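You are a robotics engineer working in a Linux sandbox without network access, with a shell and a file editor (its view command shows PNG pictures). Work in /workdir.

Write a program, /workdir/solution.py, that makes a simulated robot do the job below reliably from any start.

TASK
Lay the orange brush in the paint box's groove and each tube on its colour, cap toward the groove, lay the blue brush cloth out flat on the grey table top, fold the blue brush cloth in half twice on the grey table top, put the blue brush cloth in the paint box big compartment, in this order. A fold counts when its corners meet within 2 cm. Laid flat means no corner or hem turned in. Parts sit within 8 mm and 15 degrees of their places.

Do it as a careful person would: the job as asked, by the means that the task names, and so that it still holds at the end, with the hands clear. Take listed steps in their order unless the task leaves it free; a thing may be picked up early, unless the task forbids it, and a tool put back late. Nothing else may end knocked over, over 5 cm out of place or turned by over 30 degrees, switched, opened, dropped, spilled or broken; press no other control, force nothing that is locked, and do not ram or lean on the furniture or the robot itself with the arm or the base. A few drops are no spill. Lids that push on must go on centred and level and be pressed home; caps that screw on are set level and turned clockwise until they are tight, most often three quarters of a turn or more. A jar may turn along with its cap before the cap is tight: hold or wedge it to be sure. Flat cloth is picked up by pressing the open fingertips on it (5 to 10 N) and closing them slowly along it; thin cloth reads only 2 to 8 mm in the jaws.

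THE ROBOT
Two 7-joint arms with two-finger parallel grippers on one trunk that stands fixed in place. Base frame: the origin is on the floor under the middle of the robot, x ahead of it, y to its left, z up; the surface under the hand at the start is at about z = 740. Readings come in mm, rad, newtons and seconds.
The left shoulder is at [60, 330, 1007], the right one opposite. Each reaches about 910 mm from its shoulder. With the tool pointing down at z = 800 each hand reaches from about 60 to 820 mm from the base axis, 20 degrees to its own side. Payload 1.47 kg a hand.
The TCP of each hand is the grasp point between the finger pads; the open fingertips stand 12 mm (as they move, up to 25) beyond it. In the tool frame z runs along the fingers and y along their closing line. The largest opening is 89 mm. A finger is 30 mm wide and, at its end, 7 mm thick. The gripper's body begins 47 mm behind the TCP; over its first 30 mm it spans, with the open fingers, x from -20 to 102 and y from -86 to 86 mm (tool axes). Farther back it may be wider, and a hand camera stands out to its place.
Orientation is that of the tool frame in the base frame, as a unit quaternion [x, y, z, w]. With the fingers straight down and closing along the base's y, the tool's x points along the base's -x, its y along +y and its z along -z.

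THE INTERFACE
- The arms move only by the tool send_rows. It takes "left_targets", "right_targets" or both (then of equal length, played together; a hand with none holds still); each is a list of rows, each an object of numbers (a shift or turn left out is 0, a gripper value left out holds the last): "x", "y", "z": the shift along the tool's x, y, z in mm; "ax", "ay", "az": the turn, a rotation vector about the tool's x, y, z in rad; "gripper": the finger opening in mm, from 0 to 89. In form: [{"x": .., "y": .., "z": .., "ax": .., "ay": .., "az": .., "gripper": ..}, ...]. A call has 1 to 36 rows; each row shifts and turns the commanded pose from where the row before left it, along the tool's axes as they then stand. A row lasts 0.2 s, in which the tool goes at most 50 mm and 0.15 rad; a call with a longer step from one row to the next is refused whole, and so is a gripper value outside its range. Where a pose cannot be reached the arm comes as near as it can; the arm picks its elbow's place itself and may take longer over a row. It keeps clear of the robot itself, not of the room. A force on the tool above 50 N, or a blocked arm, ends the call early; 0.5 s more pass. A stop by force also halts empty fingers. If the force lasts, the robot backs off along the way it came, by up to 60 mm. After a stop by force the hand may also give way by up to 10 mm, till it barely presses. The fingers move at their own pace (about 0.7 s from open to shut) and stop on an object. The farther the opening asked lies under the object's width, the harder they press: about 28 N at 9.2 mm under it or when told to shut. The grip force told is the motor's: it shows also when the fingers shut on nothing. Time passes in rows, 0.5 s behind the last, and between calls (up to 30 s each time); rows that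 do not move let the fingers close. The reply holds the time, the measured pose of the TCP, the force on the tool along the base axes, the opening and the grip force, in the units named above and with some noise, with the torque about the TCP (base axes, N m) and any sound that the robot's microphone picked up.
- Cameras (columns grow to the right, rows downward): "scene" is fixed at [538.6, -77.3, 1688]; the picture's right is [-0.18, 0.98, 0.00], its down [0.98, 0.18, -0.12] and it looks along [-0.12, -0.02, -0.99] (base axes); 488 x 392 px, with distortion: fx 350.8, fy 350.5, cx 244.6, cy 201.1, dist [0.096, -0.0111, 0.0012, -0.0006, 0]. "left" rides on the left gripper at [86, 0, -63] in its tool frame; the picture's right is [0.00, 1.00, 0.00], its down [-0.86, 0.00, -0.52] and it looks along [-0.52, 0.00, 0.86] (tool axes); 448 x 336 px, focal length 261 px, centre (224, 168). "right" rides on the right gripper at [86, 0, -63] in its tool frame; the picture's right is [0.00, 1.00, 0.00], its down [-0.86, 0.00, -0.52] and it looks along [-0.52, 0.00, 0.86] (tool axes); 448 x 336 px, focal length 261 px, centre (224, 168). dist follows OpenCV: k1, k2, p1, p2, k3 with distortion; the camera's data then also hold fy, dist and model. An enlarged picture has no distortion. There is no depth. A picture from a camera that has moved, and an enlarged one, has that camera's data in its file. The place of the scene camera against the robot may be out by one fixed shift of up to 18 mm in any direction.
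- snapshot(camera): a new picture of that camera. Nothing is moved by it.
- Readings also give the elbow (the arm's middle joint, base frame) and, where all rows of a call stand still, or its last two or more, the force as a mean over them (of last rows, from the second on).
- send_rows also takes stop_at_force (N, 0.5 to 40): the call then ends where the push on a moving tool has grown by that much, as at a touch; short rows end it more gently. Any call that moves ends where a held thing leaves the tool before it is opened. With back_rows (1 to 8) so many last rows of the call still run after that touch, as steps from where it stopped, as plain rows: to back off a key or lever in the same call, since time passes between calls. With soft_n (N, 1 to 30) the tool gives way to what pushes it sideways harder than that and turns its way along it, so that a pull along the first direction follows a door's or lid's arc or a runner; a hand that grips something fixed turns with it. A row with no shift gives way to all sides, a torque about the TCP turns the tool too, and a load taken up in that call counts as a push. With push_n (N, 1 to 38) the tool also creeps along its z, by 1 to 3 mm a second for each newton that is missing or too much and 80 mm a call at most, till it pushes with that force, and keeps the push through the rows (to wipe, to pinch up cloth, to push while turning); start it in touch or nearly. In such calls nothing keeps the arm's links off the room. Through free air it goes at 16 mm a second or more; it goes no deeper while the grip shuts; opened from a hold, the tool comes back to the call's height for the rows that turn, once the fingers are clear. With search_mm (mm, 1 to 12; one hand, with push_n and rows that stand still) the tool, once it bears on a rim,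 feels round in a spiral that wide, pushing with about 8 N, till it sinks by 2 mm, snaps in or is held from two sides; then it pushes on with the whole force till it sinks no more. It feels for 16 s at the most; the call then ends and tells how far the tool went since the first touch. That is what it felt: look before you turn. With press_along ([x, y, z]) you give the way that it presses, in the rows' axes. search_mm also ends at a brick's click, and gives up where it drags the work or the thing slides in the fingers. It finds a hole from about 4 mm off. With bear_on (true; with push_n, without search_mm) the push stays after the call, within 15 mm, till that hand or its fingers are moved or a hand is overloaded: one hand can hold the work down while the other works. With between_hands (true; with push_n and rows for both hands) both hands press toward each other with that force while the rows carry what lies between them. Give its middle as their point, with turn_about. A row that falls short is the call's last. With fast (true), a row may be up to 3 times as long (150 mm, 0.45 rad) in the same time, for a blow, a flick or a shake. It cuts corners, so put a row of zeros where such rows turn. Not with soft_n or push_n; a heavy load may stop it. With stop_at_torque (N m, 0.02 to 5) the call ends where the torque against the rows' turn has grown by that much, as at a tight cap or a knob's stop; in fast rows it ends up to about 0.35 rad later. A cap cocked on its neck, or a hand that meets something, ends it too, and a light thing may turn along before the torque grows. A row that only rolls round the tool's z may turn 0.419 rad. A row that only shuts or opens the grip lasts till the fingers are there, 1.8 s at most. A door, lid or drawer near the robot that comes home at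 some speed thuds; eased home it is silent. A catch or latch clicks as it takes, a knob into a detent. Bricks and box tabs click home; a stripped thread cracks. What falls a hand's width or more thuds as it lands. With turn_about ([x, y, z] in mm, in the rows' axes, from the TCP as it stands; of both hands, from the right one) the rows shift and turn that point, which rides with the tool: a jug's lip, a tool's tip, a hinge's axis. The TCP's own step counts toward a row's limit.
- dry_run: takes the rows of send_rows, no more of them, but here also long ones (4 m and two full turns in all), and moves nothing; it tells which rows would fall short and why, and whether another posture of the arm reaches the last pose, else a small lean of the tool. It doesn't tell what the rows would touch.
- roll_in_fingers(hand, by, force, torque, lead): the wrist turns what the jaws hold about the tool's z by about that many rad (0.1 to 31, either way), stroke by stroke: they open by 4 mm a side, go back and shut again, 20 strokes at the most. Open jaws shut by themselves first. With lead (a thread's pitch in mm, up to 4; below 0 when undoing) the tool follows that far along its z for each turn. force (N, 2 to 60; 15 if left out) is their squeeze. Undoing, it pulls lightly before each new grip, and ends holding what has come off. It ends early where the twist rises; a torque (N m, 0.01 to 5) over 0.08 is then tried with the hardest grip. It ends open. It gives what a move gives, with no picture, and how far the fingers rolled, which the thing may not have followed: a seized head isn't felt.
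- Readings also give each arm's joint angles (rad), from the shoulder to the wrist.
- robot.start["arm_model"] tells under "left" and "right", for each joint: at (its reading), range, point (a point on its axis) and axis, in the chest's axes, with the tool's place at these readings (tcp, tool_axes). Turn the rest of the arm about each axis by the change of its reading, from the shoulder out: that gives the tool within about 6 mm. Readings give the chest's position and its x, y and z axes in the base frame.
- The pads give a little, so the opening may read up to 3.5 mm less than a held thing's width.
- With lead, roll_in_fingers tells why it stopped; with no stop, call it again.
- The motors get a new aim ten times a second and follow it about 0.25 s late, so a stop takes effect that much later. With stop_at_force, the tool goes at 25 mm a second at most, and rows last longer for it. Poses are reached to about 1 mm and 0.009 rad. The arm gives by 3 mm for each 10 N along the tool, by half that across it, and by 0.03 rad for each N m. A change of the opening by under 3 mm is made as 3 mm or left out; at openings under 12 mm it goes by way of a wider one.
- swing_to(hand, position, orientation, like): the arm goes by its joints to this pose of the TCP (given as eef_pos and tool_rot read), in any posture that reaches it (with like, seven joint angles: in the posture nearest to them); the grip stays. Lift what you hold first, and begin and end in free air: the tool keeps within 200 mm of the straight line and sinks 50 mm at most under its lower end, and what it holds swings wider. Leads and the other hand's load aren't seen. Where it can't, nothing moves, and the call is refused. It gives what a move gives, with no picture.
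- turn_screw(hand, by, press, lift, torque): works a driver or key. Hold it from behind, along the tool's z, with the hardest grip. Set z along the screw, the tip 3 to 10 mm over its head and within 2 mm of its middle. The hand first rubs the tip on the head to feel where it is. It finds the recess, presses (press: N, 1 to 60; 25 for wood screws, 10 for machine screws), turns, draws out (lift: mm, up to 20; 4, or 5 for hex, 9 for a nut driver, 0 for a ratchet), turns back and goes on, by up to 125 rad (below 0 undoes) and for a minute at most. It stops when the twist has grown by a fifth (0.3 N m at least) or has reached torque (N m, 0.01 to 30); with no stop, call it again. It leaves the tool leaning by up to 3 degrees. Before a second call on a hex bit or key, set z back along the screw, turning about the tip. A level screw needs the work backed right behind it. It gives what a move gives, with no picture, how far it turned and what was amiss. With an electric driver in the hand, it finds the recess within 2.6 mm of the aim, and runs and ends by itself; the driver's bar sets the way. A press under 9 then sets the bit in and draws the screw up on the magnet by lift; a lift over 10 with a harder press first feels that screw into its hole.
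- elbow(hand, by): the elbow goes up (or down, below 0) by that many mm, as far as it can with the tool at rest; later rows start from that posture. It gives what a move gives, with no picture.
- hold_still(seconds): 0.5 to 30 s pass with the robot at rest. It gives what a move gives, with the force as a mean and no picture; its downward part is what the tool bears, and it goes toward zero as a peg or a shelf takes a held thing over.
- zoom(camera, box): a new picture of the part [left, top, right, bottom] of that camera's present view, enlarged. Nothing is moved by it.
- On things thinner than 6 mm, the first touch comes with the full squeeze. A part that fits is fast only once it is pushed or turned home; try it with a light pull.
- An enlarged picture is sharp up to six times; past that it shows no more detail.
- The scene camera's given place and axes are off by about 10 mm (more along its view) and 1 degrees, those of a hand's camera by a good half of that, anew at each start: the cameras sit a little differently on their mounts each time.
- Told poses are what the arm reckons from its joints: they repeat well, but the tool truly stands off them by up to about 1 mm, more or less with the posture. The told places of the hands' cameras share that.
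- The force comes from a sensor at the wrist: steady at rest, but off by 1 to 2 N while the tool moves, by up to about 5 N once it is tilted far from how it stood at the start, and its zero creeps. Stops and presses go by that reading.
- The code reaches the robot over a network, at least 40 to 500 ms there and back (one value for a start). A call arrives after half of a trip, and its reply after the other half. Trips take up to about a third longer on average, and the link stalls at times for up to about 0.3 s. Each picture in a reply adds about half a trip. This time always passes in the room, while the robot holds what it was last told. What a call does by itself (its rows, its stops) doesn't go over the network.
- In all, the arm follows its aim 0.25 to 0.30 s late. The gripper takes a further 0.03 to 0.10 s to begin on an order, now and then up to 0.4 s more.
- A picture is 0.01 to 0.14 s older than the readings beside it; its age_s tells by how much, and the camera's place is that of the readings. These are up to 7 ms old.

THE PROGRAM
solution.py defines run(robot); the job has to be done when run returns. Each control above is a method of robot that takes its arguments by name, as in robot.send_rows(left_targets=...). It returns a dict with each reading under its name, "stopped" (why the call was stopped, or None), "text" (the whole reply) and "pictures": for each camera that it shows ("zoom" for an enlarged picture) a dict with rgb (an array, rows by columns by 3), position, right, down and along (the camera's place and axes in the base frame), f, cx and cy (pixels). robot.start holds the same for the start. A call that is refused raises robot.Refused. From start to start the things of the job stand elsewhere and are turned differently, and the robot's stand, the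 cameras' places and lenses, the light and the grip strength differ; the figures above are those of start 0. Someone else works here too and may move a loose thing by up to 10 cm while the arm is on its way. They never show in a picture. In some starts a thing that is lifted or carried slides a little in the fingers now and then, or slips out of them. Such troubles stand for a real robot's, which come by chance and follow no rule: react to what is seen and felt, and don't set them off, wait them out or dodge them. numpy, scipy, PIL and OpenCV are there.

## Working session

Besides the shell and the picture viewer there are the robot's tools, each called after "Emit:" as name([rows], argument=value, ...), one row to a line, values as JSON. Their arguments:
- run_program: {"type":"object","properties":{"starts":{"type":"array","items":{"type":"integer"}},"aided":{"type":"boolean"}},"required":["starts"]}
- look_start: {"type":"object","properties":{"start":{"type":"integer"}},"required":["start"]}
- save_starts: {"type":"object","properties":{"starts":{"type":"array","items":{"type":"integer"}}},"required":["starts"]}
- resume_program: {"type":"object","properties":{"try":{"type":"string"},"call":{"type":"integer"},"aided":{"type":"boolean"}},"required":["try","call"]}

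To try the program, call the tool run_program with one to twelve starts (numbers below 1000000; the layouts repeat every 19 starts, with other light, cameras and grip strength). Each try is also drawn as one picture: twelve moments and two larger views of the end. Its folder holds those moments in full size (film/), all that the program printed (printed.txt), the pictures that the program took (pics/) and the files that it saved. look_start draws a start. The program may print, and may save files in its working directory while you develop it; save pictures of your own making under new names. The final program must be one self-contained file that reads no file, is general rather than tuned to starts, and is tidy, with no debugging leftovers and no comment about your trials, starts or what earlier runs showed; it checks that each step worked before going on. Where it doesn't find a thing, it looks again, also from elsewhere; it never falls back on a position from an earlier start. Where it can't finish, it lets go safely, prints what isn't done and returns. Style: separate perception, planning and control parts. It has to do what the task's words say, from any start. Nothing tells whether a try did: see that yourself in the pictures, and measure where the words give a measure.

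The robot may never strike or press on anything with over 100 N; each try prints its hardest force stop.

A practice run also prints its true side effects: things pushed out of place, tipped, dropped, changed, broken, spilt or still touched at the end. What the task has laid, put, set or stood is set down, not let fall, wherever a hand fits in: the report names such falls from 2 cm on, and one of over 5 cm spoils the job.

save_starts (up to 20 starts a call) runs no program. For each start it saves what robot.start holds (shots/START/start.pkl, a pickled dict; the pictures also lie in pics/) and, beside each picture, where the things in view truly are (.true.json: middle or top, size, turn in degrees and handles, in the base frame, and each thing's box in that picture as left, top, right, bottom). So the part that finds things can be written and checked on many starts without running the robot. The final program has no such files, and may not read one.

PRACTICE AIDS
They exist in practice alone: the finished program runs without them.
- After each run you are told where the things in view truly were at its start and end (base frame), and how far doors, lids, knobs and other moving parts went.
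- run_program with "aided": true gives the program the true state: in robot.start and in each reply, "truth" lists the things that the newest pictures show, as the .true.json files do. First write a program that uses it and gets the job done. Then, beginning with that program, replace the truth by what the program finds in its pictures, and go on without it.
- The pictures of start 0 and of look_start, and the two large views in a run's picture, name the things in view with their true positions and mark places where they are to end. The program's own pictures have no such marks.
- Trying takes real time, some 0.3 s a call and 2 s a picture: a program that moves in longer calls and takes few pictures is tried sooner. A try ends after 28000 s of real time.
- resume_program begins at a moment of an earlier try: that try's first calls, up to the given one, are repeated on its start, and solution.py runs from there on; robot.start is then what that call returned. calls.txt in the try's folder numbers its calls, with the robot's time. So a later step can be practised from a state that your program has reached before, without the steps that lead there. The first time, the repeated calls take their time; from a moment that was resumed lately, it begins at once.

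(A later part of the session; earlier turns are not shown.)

```bash
cd /workdir && cat src/c_box.py src/d_parts.py src/e_cloth.py
```

```text
# ---- The box ----

def rib_lines():
    """Points on the pale strips and dividers, and the direction across each."""
    strips = at(grid(STRIP_U, np.linspace(-118, 118, 26)), RIB_Z - 3.0)
    dividers = at(grid(np.arange(-155, -60, 9.0), DIVIDER_V), RIB_Z - 3.0)
    return np.vstack([strips, dividers]), np.array([(1.0, 0, 0)] * len(strips) + [(0, 1.0, 0)] * len(dividers))


def box_pattern(dz=0.0):
    """The box, dz higher than it stands: so it looks to a camera whose place is off along its view."""
    def strips(shifts):
        return at(grid(np.add.outer(STRIP_U, shifts).ravel(), np.linspace(-118, 118, 26)), RIB_Z + dz)

    def side(sign, outs):
        return at(grid(np.arange(-170, 41, 15), sign * (BOX_HALF[1] + np.array(outs))), RIM_Z + dz)

    labels = at(grid(LABEL_U + np.linspace(-16, 16, 5), np.add.outer(SLOT_V, (-7, 0, 7)).ravel()), FLOOR_Z + 4 + dz)
    bare = at(grid([-150, -135, GROOVE_U], SLOT_V), FLOOR_Z + dz)
    return Pattern(RIB_Z + dz, [("pale", strips([-1, 1]), strips([-8, 8]), 0.2), ("paint", labels, bare, 0.5)]
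                   + [("pale", side(sign, (7, 13, 20, 28)), side(sign, (-6, -11, -16)), 0.5) for sign in (1, -1)])


def wall_pattern():
    """The outer edges of the near wall and the side walls: brown within, grey without."""
    def near(outs):
        return at(grid(-BOX_HALF[0] - np.array(outs), np.arange(-125, 126, 10)), RIM_Z)

    def side(sign, outs):
        return at(grid(np.arange(-170, 171, 10), sign * (BOX_HALF[1] + np.array(outs))), RIM_Z)

    within, without = (-2, -4), (2.5, 4)
    return Pattern(RIM_Z, [("warm", near(within), near(without), 0.2)]
                   + [("warm", side(sign, within), side(sign, without), 0.2) for sign in (1, -1)])


RIBS = rib_lines()
WALLS = wall_pattern()
BOX_PATTERNS = [box_pattern(dz) for dz in (0.0, -20.0, 20.0)]


def find_box(view, centre, half, yaws):
    """A rough place of the box, or None."""
    found = [pattern.find(view, centre, half, yaws, 3.0)[:1] for pattern in BOX_PATTERNS]
    score, box = max(sum(found, []), key=lambda found: found[0], default=(0.0, None))
    return box if score > 0.3 else None


def grey_balance(view, box):
    """Channel gains that make the table top round the box grey."""
    u, v = BOX_HALF
    ring = np.vstack([grid(-u - np.arange(15, 30, 3), np.arange(-v, v, 3)), grid(np.arange(-u, 0, 3), -v - np.arange(15, 70, 3))])
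    points = box.to_base(at(ring, TABLE_Z))
    rgb = np.stack([view.sample(channel, points[view.sees(points)]) for channel in "RGB"], 1) + 1.0
    rgb = rgb[(rgb.min(1) > 60) & (rgb.max(1) < 250) & (rgb.max(1) < 1.35 * rgb.min(1))]
    return np.median(rgb[:, [1]] / rgb, 0) if len(rgb) > 50 else np.ones(3)


def see_ribs(view, box, reach):
    """The rib points that are seen from nearly above, within reach of the model: (points, across, their pixels)."""
    points, across = RIBS
    offsets = np.arange(-reach - 4.0, reach + 4.01, 0.25)
    track = box.to_base(points[:, None] + offsets[:, None] * across[:, None])
    profiles = np.exp(view.sample("pale", track))
    ridge = -ndimage.gaussian_filter1d(profiles, 7.0, order=2, mode="nearest")[:, 16:-16] / profiles.mean(1, keepdims=True)
    best, rows = ridge.argmax(1), np.arange(len(points))
    slant = abs(((box.to_own(view.position) - points[:, :2]) * across[:, :2]).sum(1)) / (view.position[2] - RIB_Z)
    good = view.sees(track).all(1) & (slant < 0.42) & (ridge[rows, best] > 0.001) & (best > 0) & (best < ridge.shape[1] - 1)
    return points[good], across[good], view.project(track[rows, best + 16])[good]


def rib_errors(view, box, seen):
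    """How far, in mm across the ribs, the model stands from where they were seen."""
    points, across, pixels = seen
    here = view.project(box.to_base(points))
    step = view.project(box.to_base(points + across)) - here
    normal = (view.project(box.to_base(points + across[:, [1, 0, 2]])) - here)[:, ::-1] * (1, -1)
    return ((pixels - here) * normal).sum(1) / (step * normal).sum(1)


def fit_box(view, box):
    """The box fitted to its ribs from a close guess, or None if they are not there."""
    for reach in (5.0, 2.5):
        seen = see_ribs(view, box, reach)
        if len(seen[0]) < 20:
            return None
        p = optimize.least_squares(lambda p: np.r_[rib_errors(view, box.moved(p[0], p[1], p[2] / 100), seen), 0.05 * p],
                                   np.zeros(3), loss="cauchy", f_scale=0.6).x
        box = box.moved(p[0], p[1], p[2] / 100)
    on_strips, on_dividers = (seen[1][abs(rib_errors(view, box, seen)) < 1.2] > 0).sum(0)[:2]
    return box if on_strips >= 20 and on_dividers >= 10 and np.all(WALLS.contrasts(view, box) > 0.35) else None


def read_labels(view, box):
    """The slot of each colour, or None if the labels are not plain to see."""
    patch = grid(LABEL_U + np.linspace(-12, 12, 5), np.linspace(-5, 5, 3))
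    points = np.array([box.to_base(at(patch + (0, v), FLOOR_Z)) for v in SLOT_V])
    match = np.array([view.sample(colour, points).mean(1) for colour in COLOURS])
    rows, slots = optimize.linear_sum_assignment(-match)
    return dict(zip(COLOURS, slots.tolist())) if np.sort(match[rows, slots])[1] > 0.3 else None


def see_labels(view, box, slots):
    """The middles of the brightly coloured labels that show whole: (points in the box's frame, their pixels)."""
    points, pixels = [], []
    for colour in BRIGHT_COLOURS:
        point = np.array([LABEL_U, SLOT_V[slots[colour]], FLOOR_Z])
        chart = Chart(box.to_base(point)[:2], 65.0, FLOOR_Z, 0.5)
        weight = view.sample(colour, chart.points) * view.sees(chart.points)
        blobs, _ = ndimage.label(ndimage.binary_opening(weight > 0.5, iterations=6))
        for k in range(1, blobs.max() + 1):
            middle = chart.xy(ndimage.center_of_mass(blobs == k))
            area = (blobs == k).sum() * chart.step ** 2 / LABEL_AREA
            whole = view.sees(chart.points[ndimage.binary_dilation(blobs == k, iterations=4)]).all()
            if whole and 0.7 < area < 1.35 and distance(middle, box.to_base(point)[:2]) < 35:
                points.append(point)
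                pixels.append(view.project(at(middle, FLOOR_Z)))
    return np.reshape(points, (-1, 3)), np.reshape(pixels, (-1, 2))


def calibrate(views, guesses, slots):
    """From views of the box and its rough place in each: its true place, each camera's mount, and the worst misfit."""
    cameras = sorted({view.camera for view in views})
    spread = np.tile((4.0, 4.0, 8.0, 0.008, 0.008, 0.008), len(cameras))
    labels = [see_labels(view, guess, slots) for view, guess in zip(views, guesses)]
    ribs = []

    def unpack(p):
        mounts = dict(zip(cameras, (p[3:] * spread).reshape(-1, 6)))
        for view in views:
            view.set_mount(mounts[view.camera])
        return guesses[0].moved(p[0], p[1], p[2] / 100), mounts

    def label_errors(view, box, seen):
        points = box.to_base(seen[0])
        scale = np.linalg.norm(points - view.position, axis=1, keepdims=True) / view.pic["f"]
        return ((seen[1] - view.project(points)) * scale).ravel()

    def errors(p):
        box = unpack(p)[0]
        return np.concatenate([2.0 * label_errors(view, box, seen) for view, seen in zip(views, labels)]
                              + [0.6 * rib_errors(view, box, seen) for view, seen in zip(views, ribs)] + [p[3:]])

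    p = np.zeros(3 + len(spread))
    for reach in (4.0, 2.5, 2.5):
        p = optimize.least_squares(errors, p, loss="soft_l1", f_scale=1.0).x
        box, mounts = unpack(p)
        ribs = [see_ribs(view, box, reach) for view in views]
    misfit = max(abs(label_errors(view, box, seen)).mean() if len(seen[0]) > 1 else np.inf for view, seen in zip(views, labels))
    return box, mounts, misfit


# ---- The brush and the tubes ----

def band(along, across, z):
    """Points on both sides of a part's axis; across and z may be functions of the place along it."""
    along = np.asarray(along, float)
    across, z = (f(along) if callable(f) else np.full(len(along), f, float) for f in (across, z))
    return np.vstack([np.c_[along, across, z], np.c_[along, -across, z]])


def tube_pattern(colour):
    def axis(s):
        return TUBE_Z + 0.13 * s

    def top(s):
        return axis(s) + np.interp(s, (-53, -47, 0, 31, 34, 40, 53), (1, 1, 9, 12.5, 12.5, 9, 9))

    def edge(along, out):
        return band(along, lambda s: tube_half_width(s) + out, axis)

    def back(along):
        return np.vstack([band(along, lambda s: k * tube_half_width(s), lambda s: top(s) - 3 * k) for k in (0.1, 0.3, 0.5)])

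    body, sleeve, cap = np.arange(-47, -2, 4), np.arange(4, 29, 4), np.arange(43, 53, 3)
    white = np.vstack([edge(body, -2.0), back([-49, -46])])
    around = np.vstack([edge(body, 1.7), back([-55.5])])
    if colour == "white":
        terms = [("pale", white, around, 0.8),
                 ("pale", np.vstack([edge(sleeve, -2.5), edge(cap, -2.5)]), np.vstack([edge(sleeve, 4.5), edge(cap, 8.0)]), 0.7),
                 ("white", np.vstack([back(sleeve), back(cap)]), NO_POINTS, 0.7),
                 ("pale", np.vstack([back([32.5]), back([43, 46])]), back([36.5]), 0.45)]
    else:
        terms = [("pale", white, around, 0.6),
                 ("pale", back([-4.5, -1.5]), back([3, 6]), 0.7),
                 (colour, np.vstack([back(sleeve), edge(sleeve, -2.5), back(cap)]), back([-9, -3]), 0.6),
                 ("pale", back([33]), np.vstack([back([29]), back([44])]), 0.4)]
    return Pattern(TUBE_Z + 4, terms)


def brush_pattern():
    def line(along, share, out=0.0):
        return band(along, lambda s: share * brush_half_width(s) + out, BRUSH_Z)

    handle, ferrule = np.arange(-98, 46, 4), np.arange(50, 78, 3)
    return Pattern(BRUSH_Z, [("warm", line(handle, 0.6), line(handle, 1.0, 2.0), 0.3),
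                             ("orange", line(np.arange(-101, -88, 3), 0.2), line([-106, -109, -112], 0.0), 0.5),
                             ("orange", line(np.arange(26, 45, 3), 0.4), line(ferrule[:5], 0.3), 0.6),
                             ("warm", line(np.arange(85, 98, 3), 0.1), line(ferrule, 0.1), 0.2)])


PATTERNS = {BRUSH: brush_pattern(), **{colour: tube_pattern(colour) for colour in COLOURS}}


def find_part(view, name, centre, half, tubes=()):
    """The place of a part within half of the centre, or None. What belongs to tubes found before is passed over."""
    for score, place in PATTERNS[name].find(view, centre, half, turns(3 if name == BRUSH else 7.5), 2.0, count=8):
        axis = place.to_base(grid(np.arange(-50, 51, 5), 0))
        shared = [np.all(abs(tube.to_own(axis)) < (TUBE_HALF, 12), axis=1).mean() for tube in tubes]
        if score > (0.25 if name == BRUSH else 0.16) and max(shared, default=0) < 0.55:
            return place
    return None


def confirm_part(view, name, place):
    """From a close view, which may not show the part's ends: its place made finer sideways, or None if it is not there."""
    seen = PATTERNS[name].refine(view, place)
    contrasts = PATTERNS[name].contrasts(view, seen)
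    along, across = place.to_own(seen.xy)
    if np.isnan(contrasts).all() or np.nanmin(contrasts) < 0.35 or abs(along) > 8 or abs(across) > 4:
        return None
    return place.moved(0.0, 0.6 * across)


# ---- The cloth ----

NEAR_LEFT, NEAR_RIGHT, FAR_RIGHT, FAR_LEFT = range(4)


class Cloth:
    """The cloth's outline from above. Corners run near left, near right, far right, far left, as the robot sees them."""

    def __init__(self, rim, real, area):
        self.rim = rim[real]
        self.area = area
        self.whole = real.mean() > 0.97
        rough = self._widest_quadrilateral(rim)
        self.corners = np.array([self._sharpen(rough, k) for k in range(4)])
        self.centre = self.corners.mean(0)

    @staticmethod
    def _widest_quadrilateral(rim):
        hull = cv2.convexHull(rim.astype(np.float32))[:, 0].astype(float)
        corners = np.array([hull[np.linalg.norm(hull - p, axis=1).argmin()] for p in cv2.boxPoints(cv2.minAreaRect(hull.astype(np.float32)))])
        corners = corners[np.argsort([angle_of(c - corners.mean(0)) for c in corners])]
        for k in 2 * list(range(4)):
            corners[k] = hull[(hull @ left_of(corners[k - 1] - corners[(k + 1) % 4])).argmax()]
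        sides = np.roll(corners, -1, 0) - corners
        return np.roll(corners, -int(np.argmin([unit(side)[1] for side in sides])), 0)

    def _sharpen(self, rough, k):
        """Where the two hems that lead to a corner would meet."""
        normals, offsets = [], []
        for other in (rough[k - 1], rough[(k + 1) % 4]):
            own = Place(rough[k], angle_of(other - rough[k])).to_own(self.rim)
            points = self.rim[(own[:, 0] > 15) & (own[:, 0] < 85) & (abs(own[:, 1]) < 0.8 * own[:, 0]) & (abs(own[:, 1]) < 35)]
            if len(points) < 25:
                return rough[k]
            line = cv2.fitLine(points.astype(np.float32), cv2.DIST_HUBER, 1.0, 0.01, 0.01).ravel()
            normals.append(left_of(line[:2]))
            offsets.append(normals[-1] @ line[2:])
        corner = np.linalg.lstsq(normals, offsets, rcond=None)[0]
        return corner if distance(corner, rough[k]) < 40 else rough[k]

    def side(self, k):
        """From corner k to the next one."""
        return self.corners[(k + 1) % 4] - self.corners[k % 4]

    def middle(self, k):
        return self.corners[k] + self.side(k) / 2

    @property
    def lengths(self):
        return np.array([np.linalg.norm(self.side(k)) for k in range(4)])

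    @property
    def gaps(self):
        """How far the cloth stays from each corner: much where one is turned in."""
        return np.linalg.norm(self.rim[:, None] - self.corners, axis=2).min(0)

    def inside(self, k, along_next, along_last):
        """The point that far from corner k along its two hems."""
        return self.corners[k] + along_next * unit(self.side(k)) - along_last * unit(self.side(k - 1))

    def is_flat(self):
        """Whether the outline is the whole rectangle, with no corner or hem turned in."""
        return self.measures(0, 13) and self.gaps.max() < 12 and self.area > 0.93 * np.prod(CLOTH_SIDES)

    def measures(self, folds, slack=24):
        """Whether the outline has the sides that so many folds leave."""
        long, short = np.array(CLOTH_SIDES) / (2 if folds > 0 else 1, 2 if folds > 1 else 1)
        return self.whole and abs(self.lengths - (short, long, short, long)).max() < slack

    def lies_in(self, box):
        """Whether the outline keeps within the walls of the big compartment."""
        return np.all(abs(box.to_own(self.rim) - (COMPARTMENT_U, 0)) < COMPARTMENT_HALF + 16)

    def still_there(self, view, raised, slack=7.0):
        """Whether the parts of the outline that another view shows lie where they did. Its edges may be raised by so much."""
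        for k in range(4):
            inward = left_of(unit(self.side(k)))
            own = Place(self.corners[k], angle_of(self.side(k))).to_own(self.rim)
            hem = self.rim[(own[:, 0] > 20) & (own[:, 0] < self.lengths[k] - 20) & (abs(own[:, 1]) < 15)]
            hem = hem[np.linalg.norm(hem - view.position[:2], axis=1) < 1.2 * (view.position[2] - TABLE_Z)]
            inner, outer = (np.array([at(hem + way * inward, TABLE_Z + up) for up in (1, raised)]) for way in (slack, -slack))
            shown = np.all(view.sees(inner) & view.sees(outer), 0)
            contrast = view.sample("cloth", inner).max(0) - view.sample("cloth", outer).min(0)
            if shown.sum() > 30 and contrast[shown].mean() < 0.4:
                return False
        return True


def find_cloth(view, centre, half, z=TABLE_Z + 1):
    """The largest patch of the cloth's colour within half of the centre, or None."""
    chart = Chart(centre, half, z, max(1.0, half / 400))
    shown = view.sees(chart.points)
    mask = ((view.sample("cloth", chart.points) > 0.5) & shown).astype(np.uint8)
    for operation, mm in ((cv2.MORPH_OPEN, 3), (cv2.MORPH_CLOSE, 13)):
        size = 2 * int(mm / 2 / chart.step) + 1
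        mask = cv2.morphologyEx(mask, operation, cv2.getStructuringElement(cv2.MORPH_ELLIPSE, (size, size)))
    contours = cv2.findContours(mask, cv2.RETR_EXTERNAL, cv2.CHAIN_APPROX_NONE)[0]
    contour = max(contours, key=cv2.contourArea, default=None)
    area = 0.0 if contour is None else cv2.contourArea(contour) * chart.step ** 2
    if area < 0.1 * np.prod(CLOTH_SIDES):
        return None
    cells = contour[:, 0, ::-1]
    real = ndimage.binary_erosion(shown, iterations=3)[tuple(cells.T)]
    return Cloth(chart.xy(cells), real, area) if real.any() else None


class Eyes:
    """The cameras, with what has been learnt of their mounts and their colour casts."""

    def __init__(self, robot):
        self.robot = robot
        self.mounts = {camera: np.zeros(6) for camera in HANDS + ("scene",)}
        self.balances = {camera: np.ones(3) for camera in self.mounts}

    def view(self, camera, pic):
        return View(camera, pic, self.mounts[camera], self.balances[camera])

    def look(self, camera):
        return self.view(camera, self.robot.snapshot(camera=camera)["pictures"][camera])

    def balanced(self, view, box):
        """Takes the camera's colour cast from the table round the box, and gives the view without it."""
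        self.balances[view.camera] = self.balances[view.camera] * grey_balance(view, box)
        return self.view(view.camera, view.pic)
```

```bash
cd /workdir && cat src/g_control.py src/h_job.py
```

```text
# ======================================================================================================================
# Control
# ======================================================================================================================

class Unfinished(Exception):
    """A step cannot be done."""


class Arms:
    """Drives the two hands by poses in the base frame."""

    def __init__(self, robot):
        self.robot = robot
        self.reading = robot.start
        self.aims = {hand: self.pose(hand) for hand in HANDS}

    def pose(self, hand):
        axes = Rotation.from_quat(self.reading[f"{hand}_tool_rot"]).as_matrix()
        p = np.array(self.reading[f"{hand}_eef_pos"], float)
        lean = unit(axes[:2, 2]) * math.acos(min(1.0, -axes[2, 2]))
        yaw = angle_of((lean_matrix(lean).T @ axes)[:, 1]) - PI / 2
        wrist = wrist_middle(hand, p) + SIDE[hand] * self.reading[f"{hand}_joint angles"][6]
        return Pose(p, wrist + wrap(yaw - wrist), lean)

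    def opening(self, hand):
        return self.reading[f"{hand}_opening"]

    @staticmethod
    def rows(poses):
        """The steps from each pose to the next, in the tool's axes."""
        rows = []
        for a, b in zip(poses, poses[1:]):
            step = np.r_[a.axes.T @ (b.p - a.p), Rotation.from_matrix(a.axes.T @ b.axes).as_rotvec()]
            rows.append(dict(zip(("x", "y", "z", "ax", "ay", "az"), step.tolist())))
            if b.opening is not None:
                rows[-1]["gripper"] = float(b.opening)
        return rows

    def play(self, paths, **options):
        """Plays a row for each step of each hand's path. True if nothing stopped them and none fell short."""
        count = max(len(path) for path in paths.values()) - 1
        size = math.ceil(count / math.ceil(count / 36))
        compared = slice(2 if "push_n" in options else 3)
        for first in range(0, count, size):
            parts = {hand: path[first:first + size + 1] for hand, path in paths.items()}
            self.reading = self.robot.send_rows(**{f"{hand}_targets": self.rows(part) for hand, part in parts.items()}, **options)
            done = not self.reading["stopped"] and all(
                distance(self.pose(hand).p[compared], part[-1].p[compared]) < 8 for hand, part in parts.items())
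            if not done:
                break
        for hand, path in paths.items():
            pose, end = self.pose(hand), path[-1]
            there = done and not options and distance(pose.p, end.p) < 2.5 and abs(pose.axes - end.axes).max() < 0.02
            self.aims[hand] = end.raised(0.0) if there else pose
        return done

    def move(self, ways, step=45.0, **options):
        """Takes the hands through their poses together, by at most step mm a row."""
        paths = {hand: [self.aims[hand]] for hand in ways}
        for stage in zip(*ways.values()):
            legs = [(paths[hand], paths[hand][-1], pose) for hand, pose in zip(ways, stage)]
            count = max(max(distance(a.p, b.p) / step, (abs(b.yaw - a.yaw) + distance(a.lean, b.lean)) / 0.14) for _, a, b in legs)
            count = max(1, math.ceil(count - 1e-6))
            for path, a, b in legs:
                path += [a.toward(b, (k + 1) / count) for k in range(count)]
        return self.play(paths, **options)

    def go(self, hand, *poses, step=45.0, **options):
        return self.move({hand: poses}, step, **options)

    def grip(self, hands, openings, **options):
        return self.play({hand: [self.aims[hand]] + [self.aims[hand].raised(0.0, o) for o in openings] for hand in hands}, **options)

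    def is_at(self, hand, goal, mm):
        pose = self.pose(hand)
        return distance(pose.p, goal.p) < mm and abs(pose.axes - goal.axes).max() < 0.015 * mm

    def is_wound(self, hand, twist):
        """Whether the shoulder is near its end, or the upper arm twisted by more than so much."""
        joints = self.reading[f"{hand}_joint angles"]
        return abs(joints[0]) > 2.2 or abs(joints[2]) > twist

    def rise(self, hand):
        """Up to the travelling height, and outward first if the arm is cramped. True if the hand is well clear then."""
        for out in (0, 60):
            here = self.aims[hand]
            xy = here.p[:2] + out * unit(here.p[:2] - SHOULDER[hand][:2])
            self.go(hand, Pose(at(xy, here.p[2] + out / 2), here.yaw, here.lean), air_pose(hand, xy, max(here.p[2], TRAVEL_Z), here.yaw))
            if self.aims[hand].p[2] > TRAVEL_Z - 60:
                return True
        return False

    def unwind(self, hand, goal):
        """Changes the arm's posture high over the table, and comes down to the goal."""
        if not self.rise(hand):
            return
        above = air_pose(hand, goal.p[:2], TRAVEL_Z, goal.yaw) if goal.p[2] < TRAVEL_Z else goal
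        with suppress(self.robot.Refused):
            self.reading = self.robot.swing_to(hand=hand, position=above.p.tolist(), like=easy_posture(hand, above),
                                               orientation=Rotation.from_matrix(above.axes).as_quat().tolist())
        self.aims[hand] = self.pose(hand)
        self.go(hand, goal)

    def route(self, hand, goal):
        """The way to a goal above all that lies on the table."""
        here = self.aims[hand]
        up = air_pose(hand, here.p[:2], HOVER_Z, here.yaw) if here.p[2] < HOVER_Z - 10 else here
        return [up, goal.at_height(max(goal.p[2], HOVER_Z), goal.opening), goal]

    def travel(self, goals, twist=PI):
        """Takes the hands to their goals. True if they got there."""
        for _ in range(2):
            self.move({hand: self.route(hand, goal) for hand, goal in goals.items()})
            if all(self.is_at(hand, goal, 2.5) for hand, goal in goals.items()):
                break
        for hand, goal in goals.items():
            if self.is_wound(hand, twist) or not self.is_at(hand, goal, 6):
                self.unwind(hand, goal)
        return all(self.is_at(hand, goal, 6) for hand, goal in goals.items())

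    def hover(self, goals, twist=PI):
        """Takes the hands to where their work begins, after an idle one has made way."""
        self.rest(*(hand for hand in HANDS if hand not in goals))
        if not self.travel(goals, twist):
            self.rest(*goals)
            if not self.travel(goals, twist):
                raise Unfinished("the hands cannot get there")

    def rest(self, *hands):
        goals = {hand: rest_pose(hand, self.aims[hand].yaw) for hand in hands}
        goals = {hand: goal for hand, goal in goals.items() if distance(goal.p, self.aims[hand].p) > 10}
        if goals:
            self.travel(goals)

    def set_down(self, hands):
        """Lowers what the hands still hold, where they are, and lets go of it."""
        for hand in hands:
            if self.reading[f"{hand}_finger_force"] > 5 and self.opening(hand) > 1.2:
                self.go(hand, self.aims[hand].at_height(TABLE_Z + 35), step=5, stop_at_force=4)
                self.let_go(hand, min(self.opening(hand) + 12, OPEN))

    def clear(self):
        self.set_down(HANDS)
        self.rest(*HANDS)

    # ---- The brush and the tubes ----

    def take(self, hand, plan, aside=0.0):
        """From above a part: down round it, grip and lift. True if it is in the fingers."""
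        pose = Pose(plan.take.p + aside * plan.take.axes[:, 1], plan.take.yaw, plan.take.lean)
        self.go(hand, pose.raised(45, plan.opening), pose.at_height(max(pose.p[2] + 16, RIM_Z + 30)), step=20)
        if not self.go(hand, pose, step=4, stop_at_force=4) and self.pose(hand).p[2] > pose.p[2] + plan.slack:
            self.go(hand, pose.raised(45), step=20)
            return False
        self.grip([hand], [plan.width, plan.width - 9.5, plan.width - 9.5])
        if not self.holds(hand, plan):
            self.let_go(hand, plan.opening)
            return False
        return self.go(hand, plan.way[0], step=12) and self.holds(hand, plan)

    def holds(self, hand, plan):
        return plan.width - 6.5 < self.opening(hand) < plan.width + 9

    def lay(self, hand, plan):
        """Carries the part to its place and sets it down; if the way is barred, it is set down there."""
        arrived = self.go(hand, *plan.way[1:], step=30)
        if self.holds(hand, plan):
            self.go(hand, plan.lay if arrived else self.aims[hand].at_height(plan.lay.p[2]), step=5, stop_at_force=5)
        self.let_go(hand, max(self.opening(hand), plan.width) + 4.5)

    def let_go(self, hand, opening):
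        self.grip([hand], [opening, opening])
        self.go(hand, self.aims[hand].raised(45), step=15)

    def slide(self, tracks, yaws, step, top=TABLE_Z, force=5):
        """From above the tracks' starts: presses the shut fingers on what lies there and draws it along them."""
        def touching(hand, xy, dz):
            return tip_pose(hand, xy, top + dz, yaws[hand], 0.0, opening=0.0)

        self.move({hand: [touching(hand, track[0], 35)] for hand, track in tracks.items()}, 25)
        self.move({hand: [touching(hand, track[0], 4)] for hand, track in tracks.items()}, 12)
        self.grip(tracks, [0] * 4, push_n=force)
        dz = {hand: self.aims[hand].p[2] - touching(hand, track[0], 0).p[2] for hand, track in tracks.items()}
        self.move({hand: [touching(hand, xy, dz[hand]) for xy in track[1:]] for hand, track in tracks.items()}, step, push_n=force)
        self.move({hand: [air_pose(hand, self.aims[hand].p[:2], HOVER_Z, yaws[hand])] for hand in tracks}, 30)

    # ---- The cloth ----

    def pinch(self, pinches, harder):
        """From above the cloth: presses on it, shuts slowly and lifts a little. True if every hand has its layers."""
        force = max(pinch.force for pinch in pinches.values()) + harder
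        self.move({hand: [pinch.pose(pinch.opening, 35)] for hand, pinch in pinches.items()}, 25)
        self.move({hand: [pinch.pose(pinch.opening, 4)] for hand, pinch in pinches.items()}, 12)
        self.grip(pinches, [None] * 5, push_n=force)
        self.play({hand: pinch.closing() for hand, pinch in pinches.items()}, push_n=force)
        self.move({hand: [self.aims[hand].raised(15)] for hand in pinches}, 8)
        if self.has_cloth(pinches):
            return True
        self.move({hand: [self.aims[hand].raised(-8)] for hand in pinches}, 8)
        self.move({hand: [pinch.pose(opening, up) for opening, up in ((20, 6), (35, 6), (pinch.opening, 8), (pinch.opening, 60))]
                   for hand, pinch in pinches.items()}, 12)
        return False

    def has_cloth(self, pinches):
        return all(self.opening(hand) > pinch.least for hand, pinch in pinches.items())

    def handle(self, work):
        """With the cloth in hand: brings it to its place and lets go."""
        self.move({hand: handling.way for hand, handling in work.items()}, 14)
        if all(self.is_at(hand, handling.way[-1], 40) for hand, handling in work.items()):
            self.move({hand: handling.out for hand, handling in work.items()}, 12)
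        self.set_down(work)




# ======================================================================================================================
# The job
# ======================================================================================================================

WORK_AREA = ((560.0, 0.0), 450.0)
TOLERANCE = (8.0, math.radians(15))
PUSHING_YAWS = {"left": PI, "right": 0.4 - PI}
PULLING_YAWS = {"left": 1.5 * PI - 0.5, "right": -0.5 * PI}


class Job:
    def __init__(self, robot):
        self.arms = Arms(robot)
        self.eyes = Eyes(robot)
        self.box = None
        self.slots = None
        self.parts = {}
        self.lifted_at = Counter()
        self.misses = Counter()
        self.cloth = None

    # ---- Looking ----

    def look_down(self, hand, xy, height):
        self.arms.rest(*(other for other in HANDS if other != hand))
        self.arms.travel({hand: camera_pose(hand, np.clip(xy, (380, -550), (680, 550)), height)})
        return self.eyes.look(hand)

    def look_round(self):
        self.arms.rest(*HANDS)
        return self.eyes.look("scene")

    def search_box(self):
        """A rough place of the box, from the scene camera or else from a hand over one place after another."""
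        view = self.look_round()
        box = find_box(view, *WORK_AREA, turns(4))
        if box:
            self.eyes.balanced(view, box)
        for hand, y in (("left", 150), ("left", 350), ("right", -50), ("right", -250)):
            box = box or find_box(self.look_down(hand, (400, y), 520), (450, y), 220, turns(4))
        if not box:
            raise Unfinished("the paint box is not to be seen")
        return box

    def approach_box(self, hand, guess):
        """A view of the box from straight above and its rough place in that view, or None."""
        for offset, height in (((-40, 0), 430), ((-25, 20), 400), ((-55, -25), 480)):
            view = self.look_down(hand, guess.to_base(offset), height)
            box = find_box(view, guess.xy, 140, turns(2, guess.yaw, 0.3))
            if box and distance(box.xy, guess.xy) < 50:
                return self.eyes.balanced(view, box), box
            guess = box or guess
        return None

    def survey(self):
        """Finds the box, reads its labels, and learns from it how the hands' cameras sit on their mounts."""
        for _ in range(3):
            guess, views, guesses, slots = self.search_box(), [], [], None
            for hand in HANDS[::-1]:
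                found = self.approach_box(hand, guess)
                if not found:
                    break
                view, guess = found
                slots = slots or read_labels(view, guess)
                views.append(view)
                for pose in calibration_poses(hand, guess):
                    self.arms.travel({hand: pose})
                    views.append(self.eyes.look(hand))
                guesses += [guess] * (len(views) - len(guesses))
            if found and slots:
                box, mounts, misfit = calibrate(views, guesses, slots)
                if misfit < 1.6:
                    self.box, self.slots = box, slots
                    self.eyes.mounts.update(mounts)
                    return
        raise Unfinished("the paint box is not plain to see")

    def see_box(self, offset=(-25, 0), height=410):
        """Follows the box, wherever it may have been moved, and gives a view of it from straight above."""
        for attempt in range(4):
            view = self.look_down("left", self.box.to_base(offset), height + 25 * attempt)
            box = fit_box(view, self.box)
            if not box:
                rough = find_box(view, self.box.xy, 140, turns(2, self.box.yaw, 0.6))
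                box = rough and fit_box(view, rough)
                self.box = box or rough or (self.search_box() if attempt else self.box)
            if box and distance(view.position[:2], box.to_base(offset)) < 60:
                self.box = box
                return view
        raise Unfinished("the paint box is not plain to see")

    def see_layout(self):
        """The box and the parts; one that is missing is looked for from two more places."""
        self.parts = {}
        for offset, height in (((-25, 0), 410), ((20, 30), 460), ((-60, -30), 370)):
            view = self.see_box(offset, height)
            for name in COLOURS + (BRUSH,):
                others = [place for other, place in self.parts.items() if BRUSH not in (name, other)]
                place = self.parts.get(name) or find_part(view, name, self.box.xy, 230, others)
                if place:
                    self.parts[name] = place
            if len(self.parts) == len(PATTERNS):
                break
        return Layout(self.box, dict(sorted(self.parts.items(), key=lambda part: self.lifted_at[part[0]])))

    def see_cloth(self, hand, xy):
        """Finds the cloth from straight above: first at xy, then where some of it shows."""
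        for attempt in range(3):
            view = self.look_down(hand, xy, 520 + 30 * attempt)
            cloth = find_cloth(view, xy, 400)
            if cloth and (cloth.whole or attempt):
                self.cloth = cloth
                return cloth
            cloth = cloth or find_cloth(self.look_round(), WORK_AREA[0], 700)
            xy = cloth.centre if cloth else xy + (0, -200)
        raise Unfinished("the cloth is not to be seen")

    def reach_cloth(self, hand, plan):
        """Brings the hands over the cloth by plan(cloth) -> (work, poses), and plans anew if it has been moved meanwhile."""
        settled = False
        for _ in range(4):
            cloth = self.cloth
            work, poses = plan(cloth)
            self.arms.hover(poses, twist=0.9)
            raised = 3 if cloth.is_flat() and not covers_box(cloth, self.box) else 20
            if settled or all(cloth.still_there(self.eyes.look(looking), raised) for looking in poses):
                return work
            settled = distance(self.see_cloth(hand, cloth.centre).centre, cloth.centre) < 8
        raise Unfinished("the cloth does not keep still")

    # ---- The brush and the tubes ----

    def uncover(self):
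        """Slides the cloth off the box, where it hides the brush."""
        self.see_cloth("left", self.box.to_base((200, -20)))
        for _ in range(3):
            if not covers_box(self.cloth, self.box):
                return
            self.slide_cloth("left", lambda cloth: tracks_off_box(cloth, self.box), PUSHING_YAWS, 12)
            self.see_cloth("left", (680, 60))
        if covers_box(self.cloth, self.box):
            raise Unfinished("the cloth stays on the box")

    def goals(self):
        return {name: part_goal(name, place, self.box, self.slots) for name, place in self.parts.items()}

    def misplaced(self, mm, rad):
        """The parts that are not seen at their places: the brush first, then the tubes from the walls inward."""
        goals = self.goals()
        order = [BRUSH] + sorted(COLOURS, key=lambda colour: -abs(SLOT_V[self.slots[colour]]))
        return [name for name in order if name not in goals or not sits_at(name, self.parts[name], goals[name], mm, rad)]

    def transfer(self, name, layout, crowding=0.0):
        """One try at carrying a part to its place. False if the fingers have no room at it."""
        goal, misses = self.goals()[name], self.misses[name]
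        plan = plan_transfer("left", name, layout, goal, misses, crowding)
        if not plan:
            return False
        self.arms.hover({"left": plan.take.at_height(HOVER_Z + 5, OPEN)})
        finer = confirm_part(self.eyes.look("left"), name, self.parts[name])
        if finer:
            layout.parts[name] = finer
            plan = plan_transfer("left", name, layout, goal, misses, crowding) or plan
        self.misses[name] += 1
        if (finer or misses) and self.arms.take("left", plan, (0.0, 1.5, -1.5)[misses % 3]):
            self.arms.lay("left", plan)
            self.lifted_at[name], self.misses[name] = self.arms.reading["time_s"], 0
        return True

    def nudge(self, name, layout):
        """One try at drawing a part along its groove or slot. False if it does not lie there."""
        goal = self.goals()[name]
        plan = plan_nudge(name, layout, goal)
        if not plan:
            return False
        track, top = plan
        yaw = jaw_yaw(goal.axes[0], wrist_middle("left", goal.xy))
        self.arms.hover({"left": air_pose("left", track[0], HOVER_Z, yaw, 0)})
        self.arms.slide({"left": track}, {"left": yaw}, 3, top, 3)
        return True

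    def stow_parts(self):
        """Looks, and does the safest thing that helps, till all parts are at their places."""
        attempts = Counter()
        while True:
            layout, goals = self.see_layout(), self.goals()
            todo = [name for name in self.misplaced(6.0, 0.17) if name in goals and attempts[name] < 10
                    and layout.is_free(name, goals[name]) and not layout.is_covered(name)]
            todo.sort(key=lambda name: self.misses[name] // 2)
            ways = (self.transfer, self.nudge, partial(self.transfer, crowding=8.0))
            tried = next((name for way in ways for name in todo if way(name, layout)), None)
            if not tried:
                break
            attempts[tried] += 1
        if self.misplaced(*TOLERANCE):
            raise Unfinished("not at its place: " + ", ".join(self.misplaced(*TOLERANCE)))

    # ---- The cloth ----

    def slide_cloth(self, looking_hand, plan_tracks, yaws, step):
        def plan(cloth):
            tracks = plan_tracks(cloth)
            return tracks, {hand: air_pose(hand, tracks[hand][0], HOVER_Z, yaws[hand], OPEN) for hand in HANDS}

        self.arms.slide(self.reach_cloth(looking_hand, plan), yaws, step)

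    def lay_flat(self):
        """Draws the cloth out beside the box; if it does not lie flat then, it is drawn away and back again."""
        goal = folding_place(self.box)
        self.see_cloth("left", self.cloth.centre)
        for attempt in range(3):
            if attempt:
                self.slide_cloth("right", tracks_to_smooth, PUSHING_YAWS, 15)
                self.see_cloth("right", self.cloth.centre + (80, 0))
            self.slide_cloth("left", partial(tracks_to_spread, goal=goal), PULLING_YAWS, 20)
            if self.see_cloth("right", goal + (180, 0)).is_flat():
                return
        raise Unfinished("the cloth does not lie flat")

    def handle_cloth(self, plan_work):
        """Does plan_work(cloth) -> {hand: handling}; a pinch that fails is tried again, and harder."""
        def plan(cloth):
            work = plan_work(cloth)
            return work, {hand: w.pinch.pose(w.pinch.opening).at_height(HOVER_Z, OPEN) for hand, w in work.items()}

        for harder in (0, 2, 3):
            work = self.reach_cloth("right", plan)
            if self.arms.pinch({hand: w.pinch for hand, w in work.items()}, harder):
                return self.arms.handle(work)
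            self.see_cloth("right", self.cloth.centre)
        raise Unfinished("the fingers get no hold of the cloth")

    def fold(self, plan_work, folds, shift):
        """Makes one more fold, which shifts the cloth's middle by about so much; again if the cloth has stayed as it was."""
        for _ in range(3):
            self.handle_cloth(plan_work)
            if self.see_cloth("right", self.cloth.centre + shift).measures(folds):
                return
            if not self.cloth.measures(folds - 1):
                break
        raise Unfinished("the fold has not come out true")

    def put_in_box(self):
        for _ in range(3):
            self.see_box()
            self.handle_cloth(lambda cloth: carry_to_box(cloth, self.box))
            self.see_layout()
            if covers_box(self.see_cloth("left", self.box.to_base((COMPARTMENT_U, 0))), self.box):
                break
        if not (self.cloth.lies_in(self.box) and self.cloth.measures(2, 35)):
            raise Unfinished("the cloth does not lie folded in the compartment")

    def check_parts(self):
        if self.misplaced(*TOLERANCE):
            self.stow_parts()


def run(robot):
    job = Job(robot)
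    steps = [("finding the paint box", job.survey),
             ("drawing the cloth off the box", job.uncover),
             ("laying the brush and the tubes in their places", job.stow_parts),
             ("laying the cloth flat", job.lay_flat),
             ("folding the cloth in half", partial(job.fold, first_fold, 1, (30, 0))),
             ("folding it in half again", partial(job.fold, second_fold, 2, (0, -70))),
             ("putting the cloth in the big compartment", job.put_in_box),
             ("making sure that the brush and the tubes are still in their places", job.check_parts)]
    try:
        while steps:
            steps[0][1]()
            steps.pop(0)
        print("Done.")
    except (Unfinished, robot.Refused) as trouble:
        print(f"Stopped: {trouble}. Not done: {'; '.join(name for name, _ in steps)}.")
    job.arms.clear()
```

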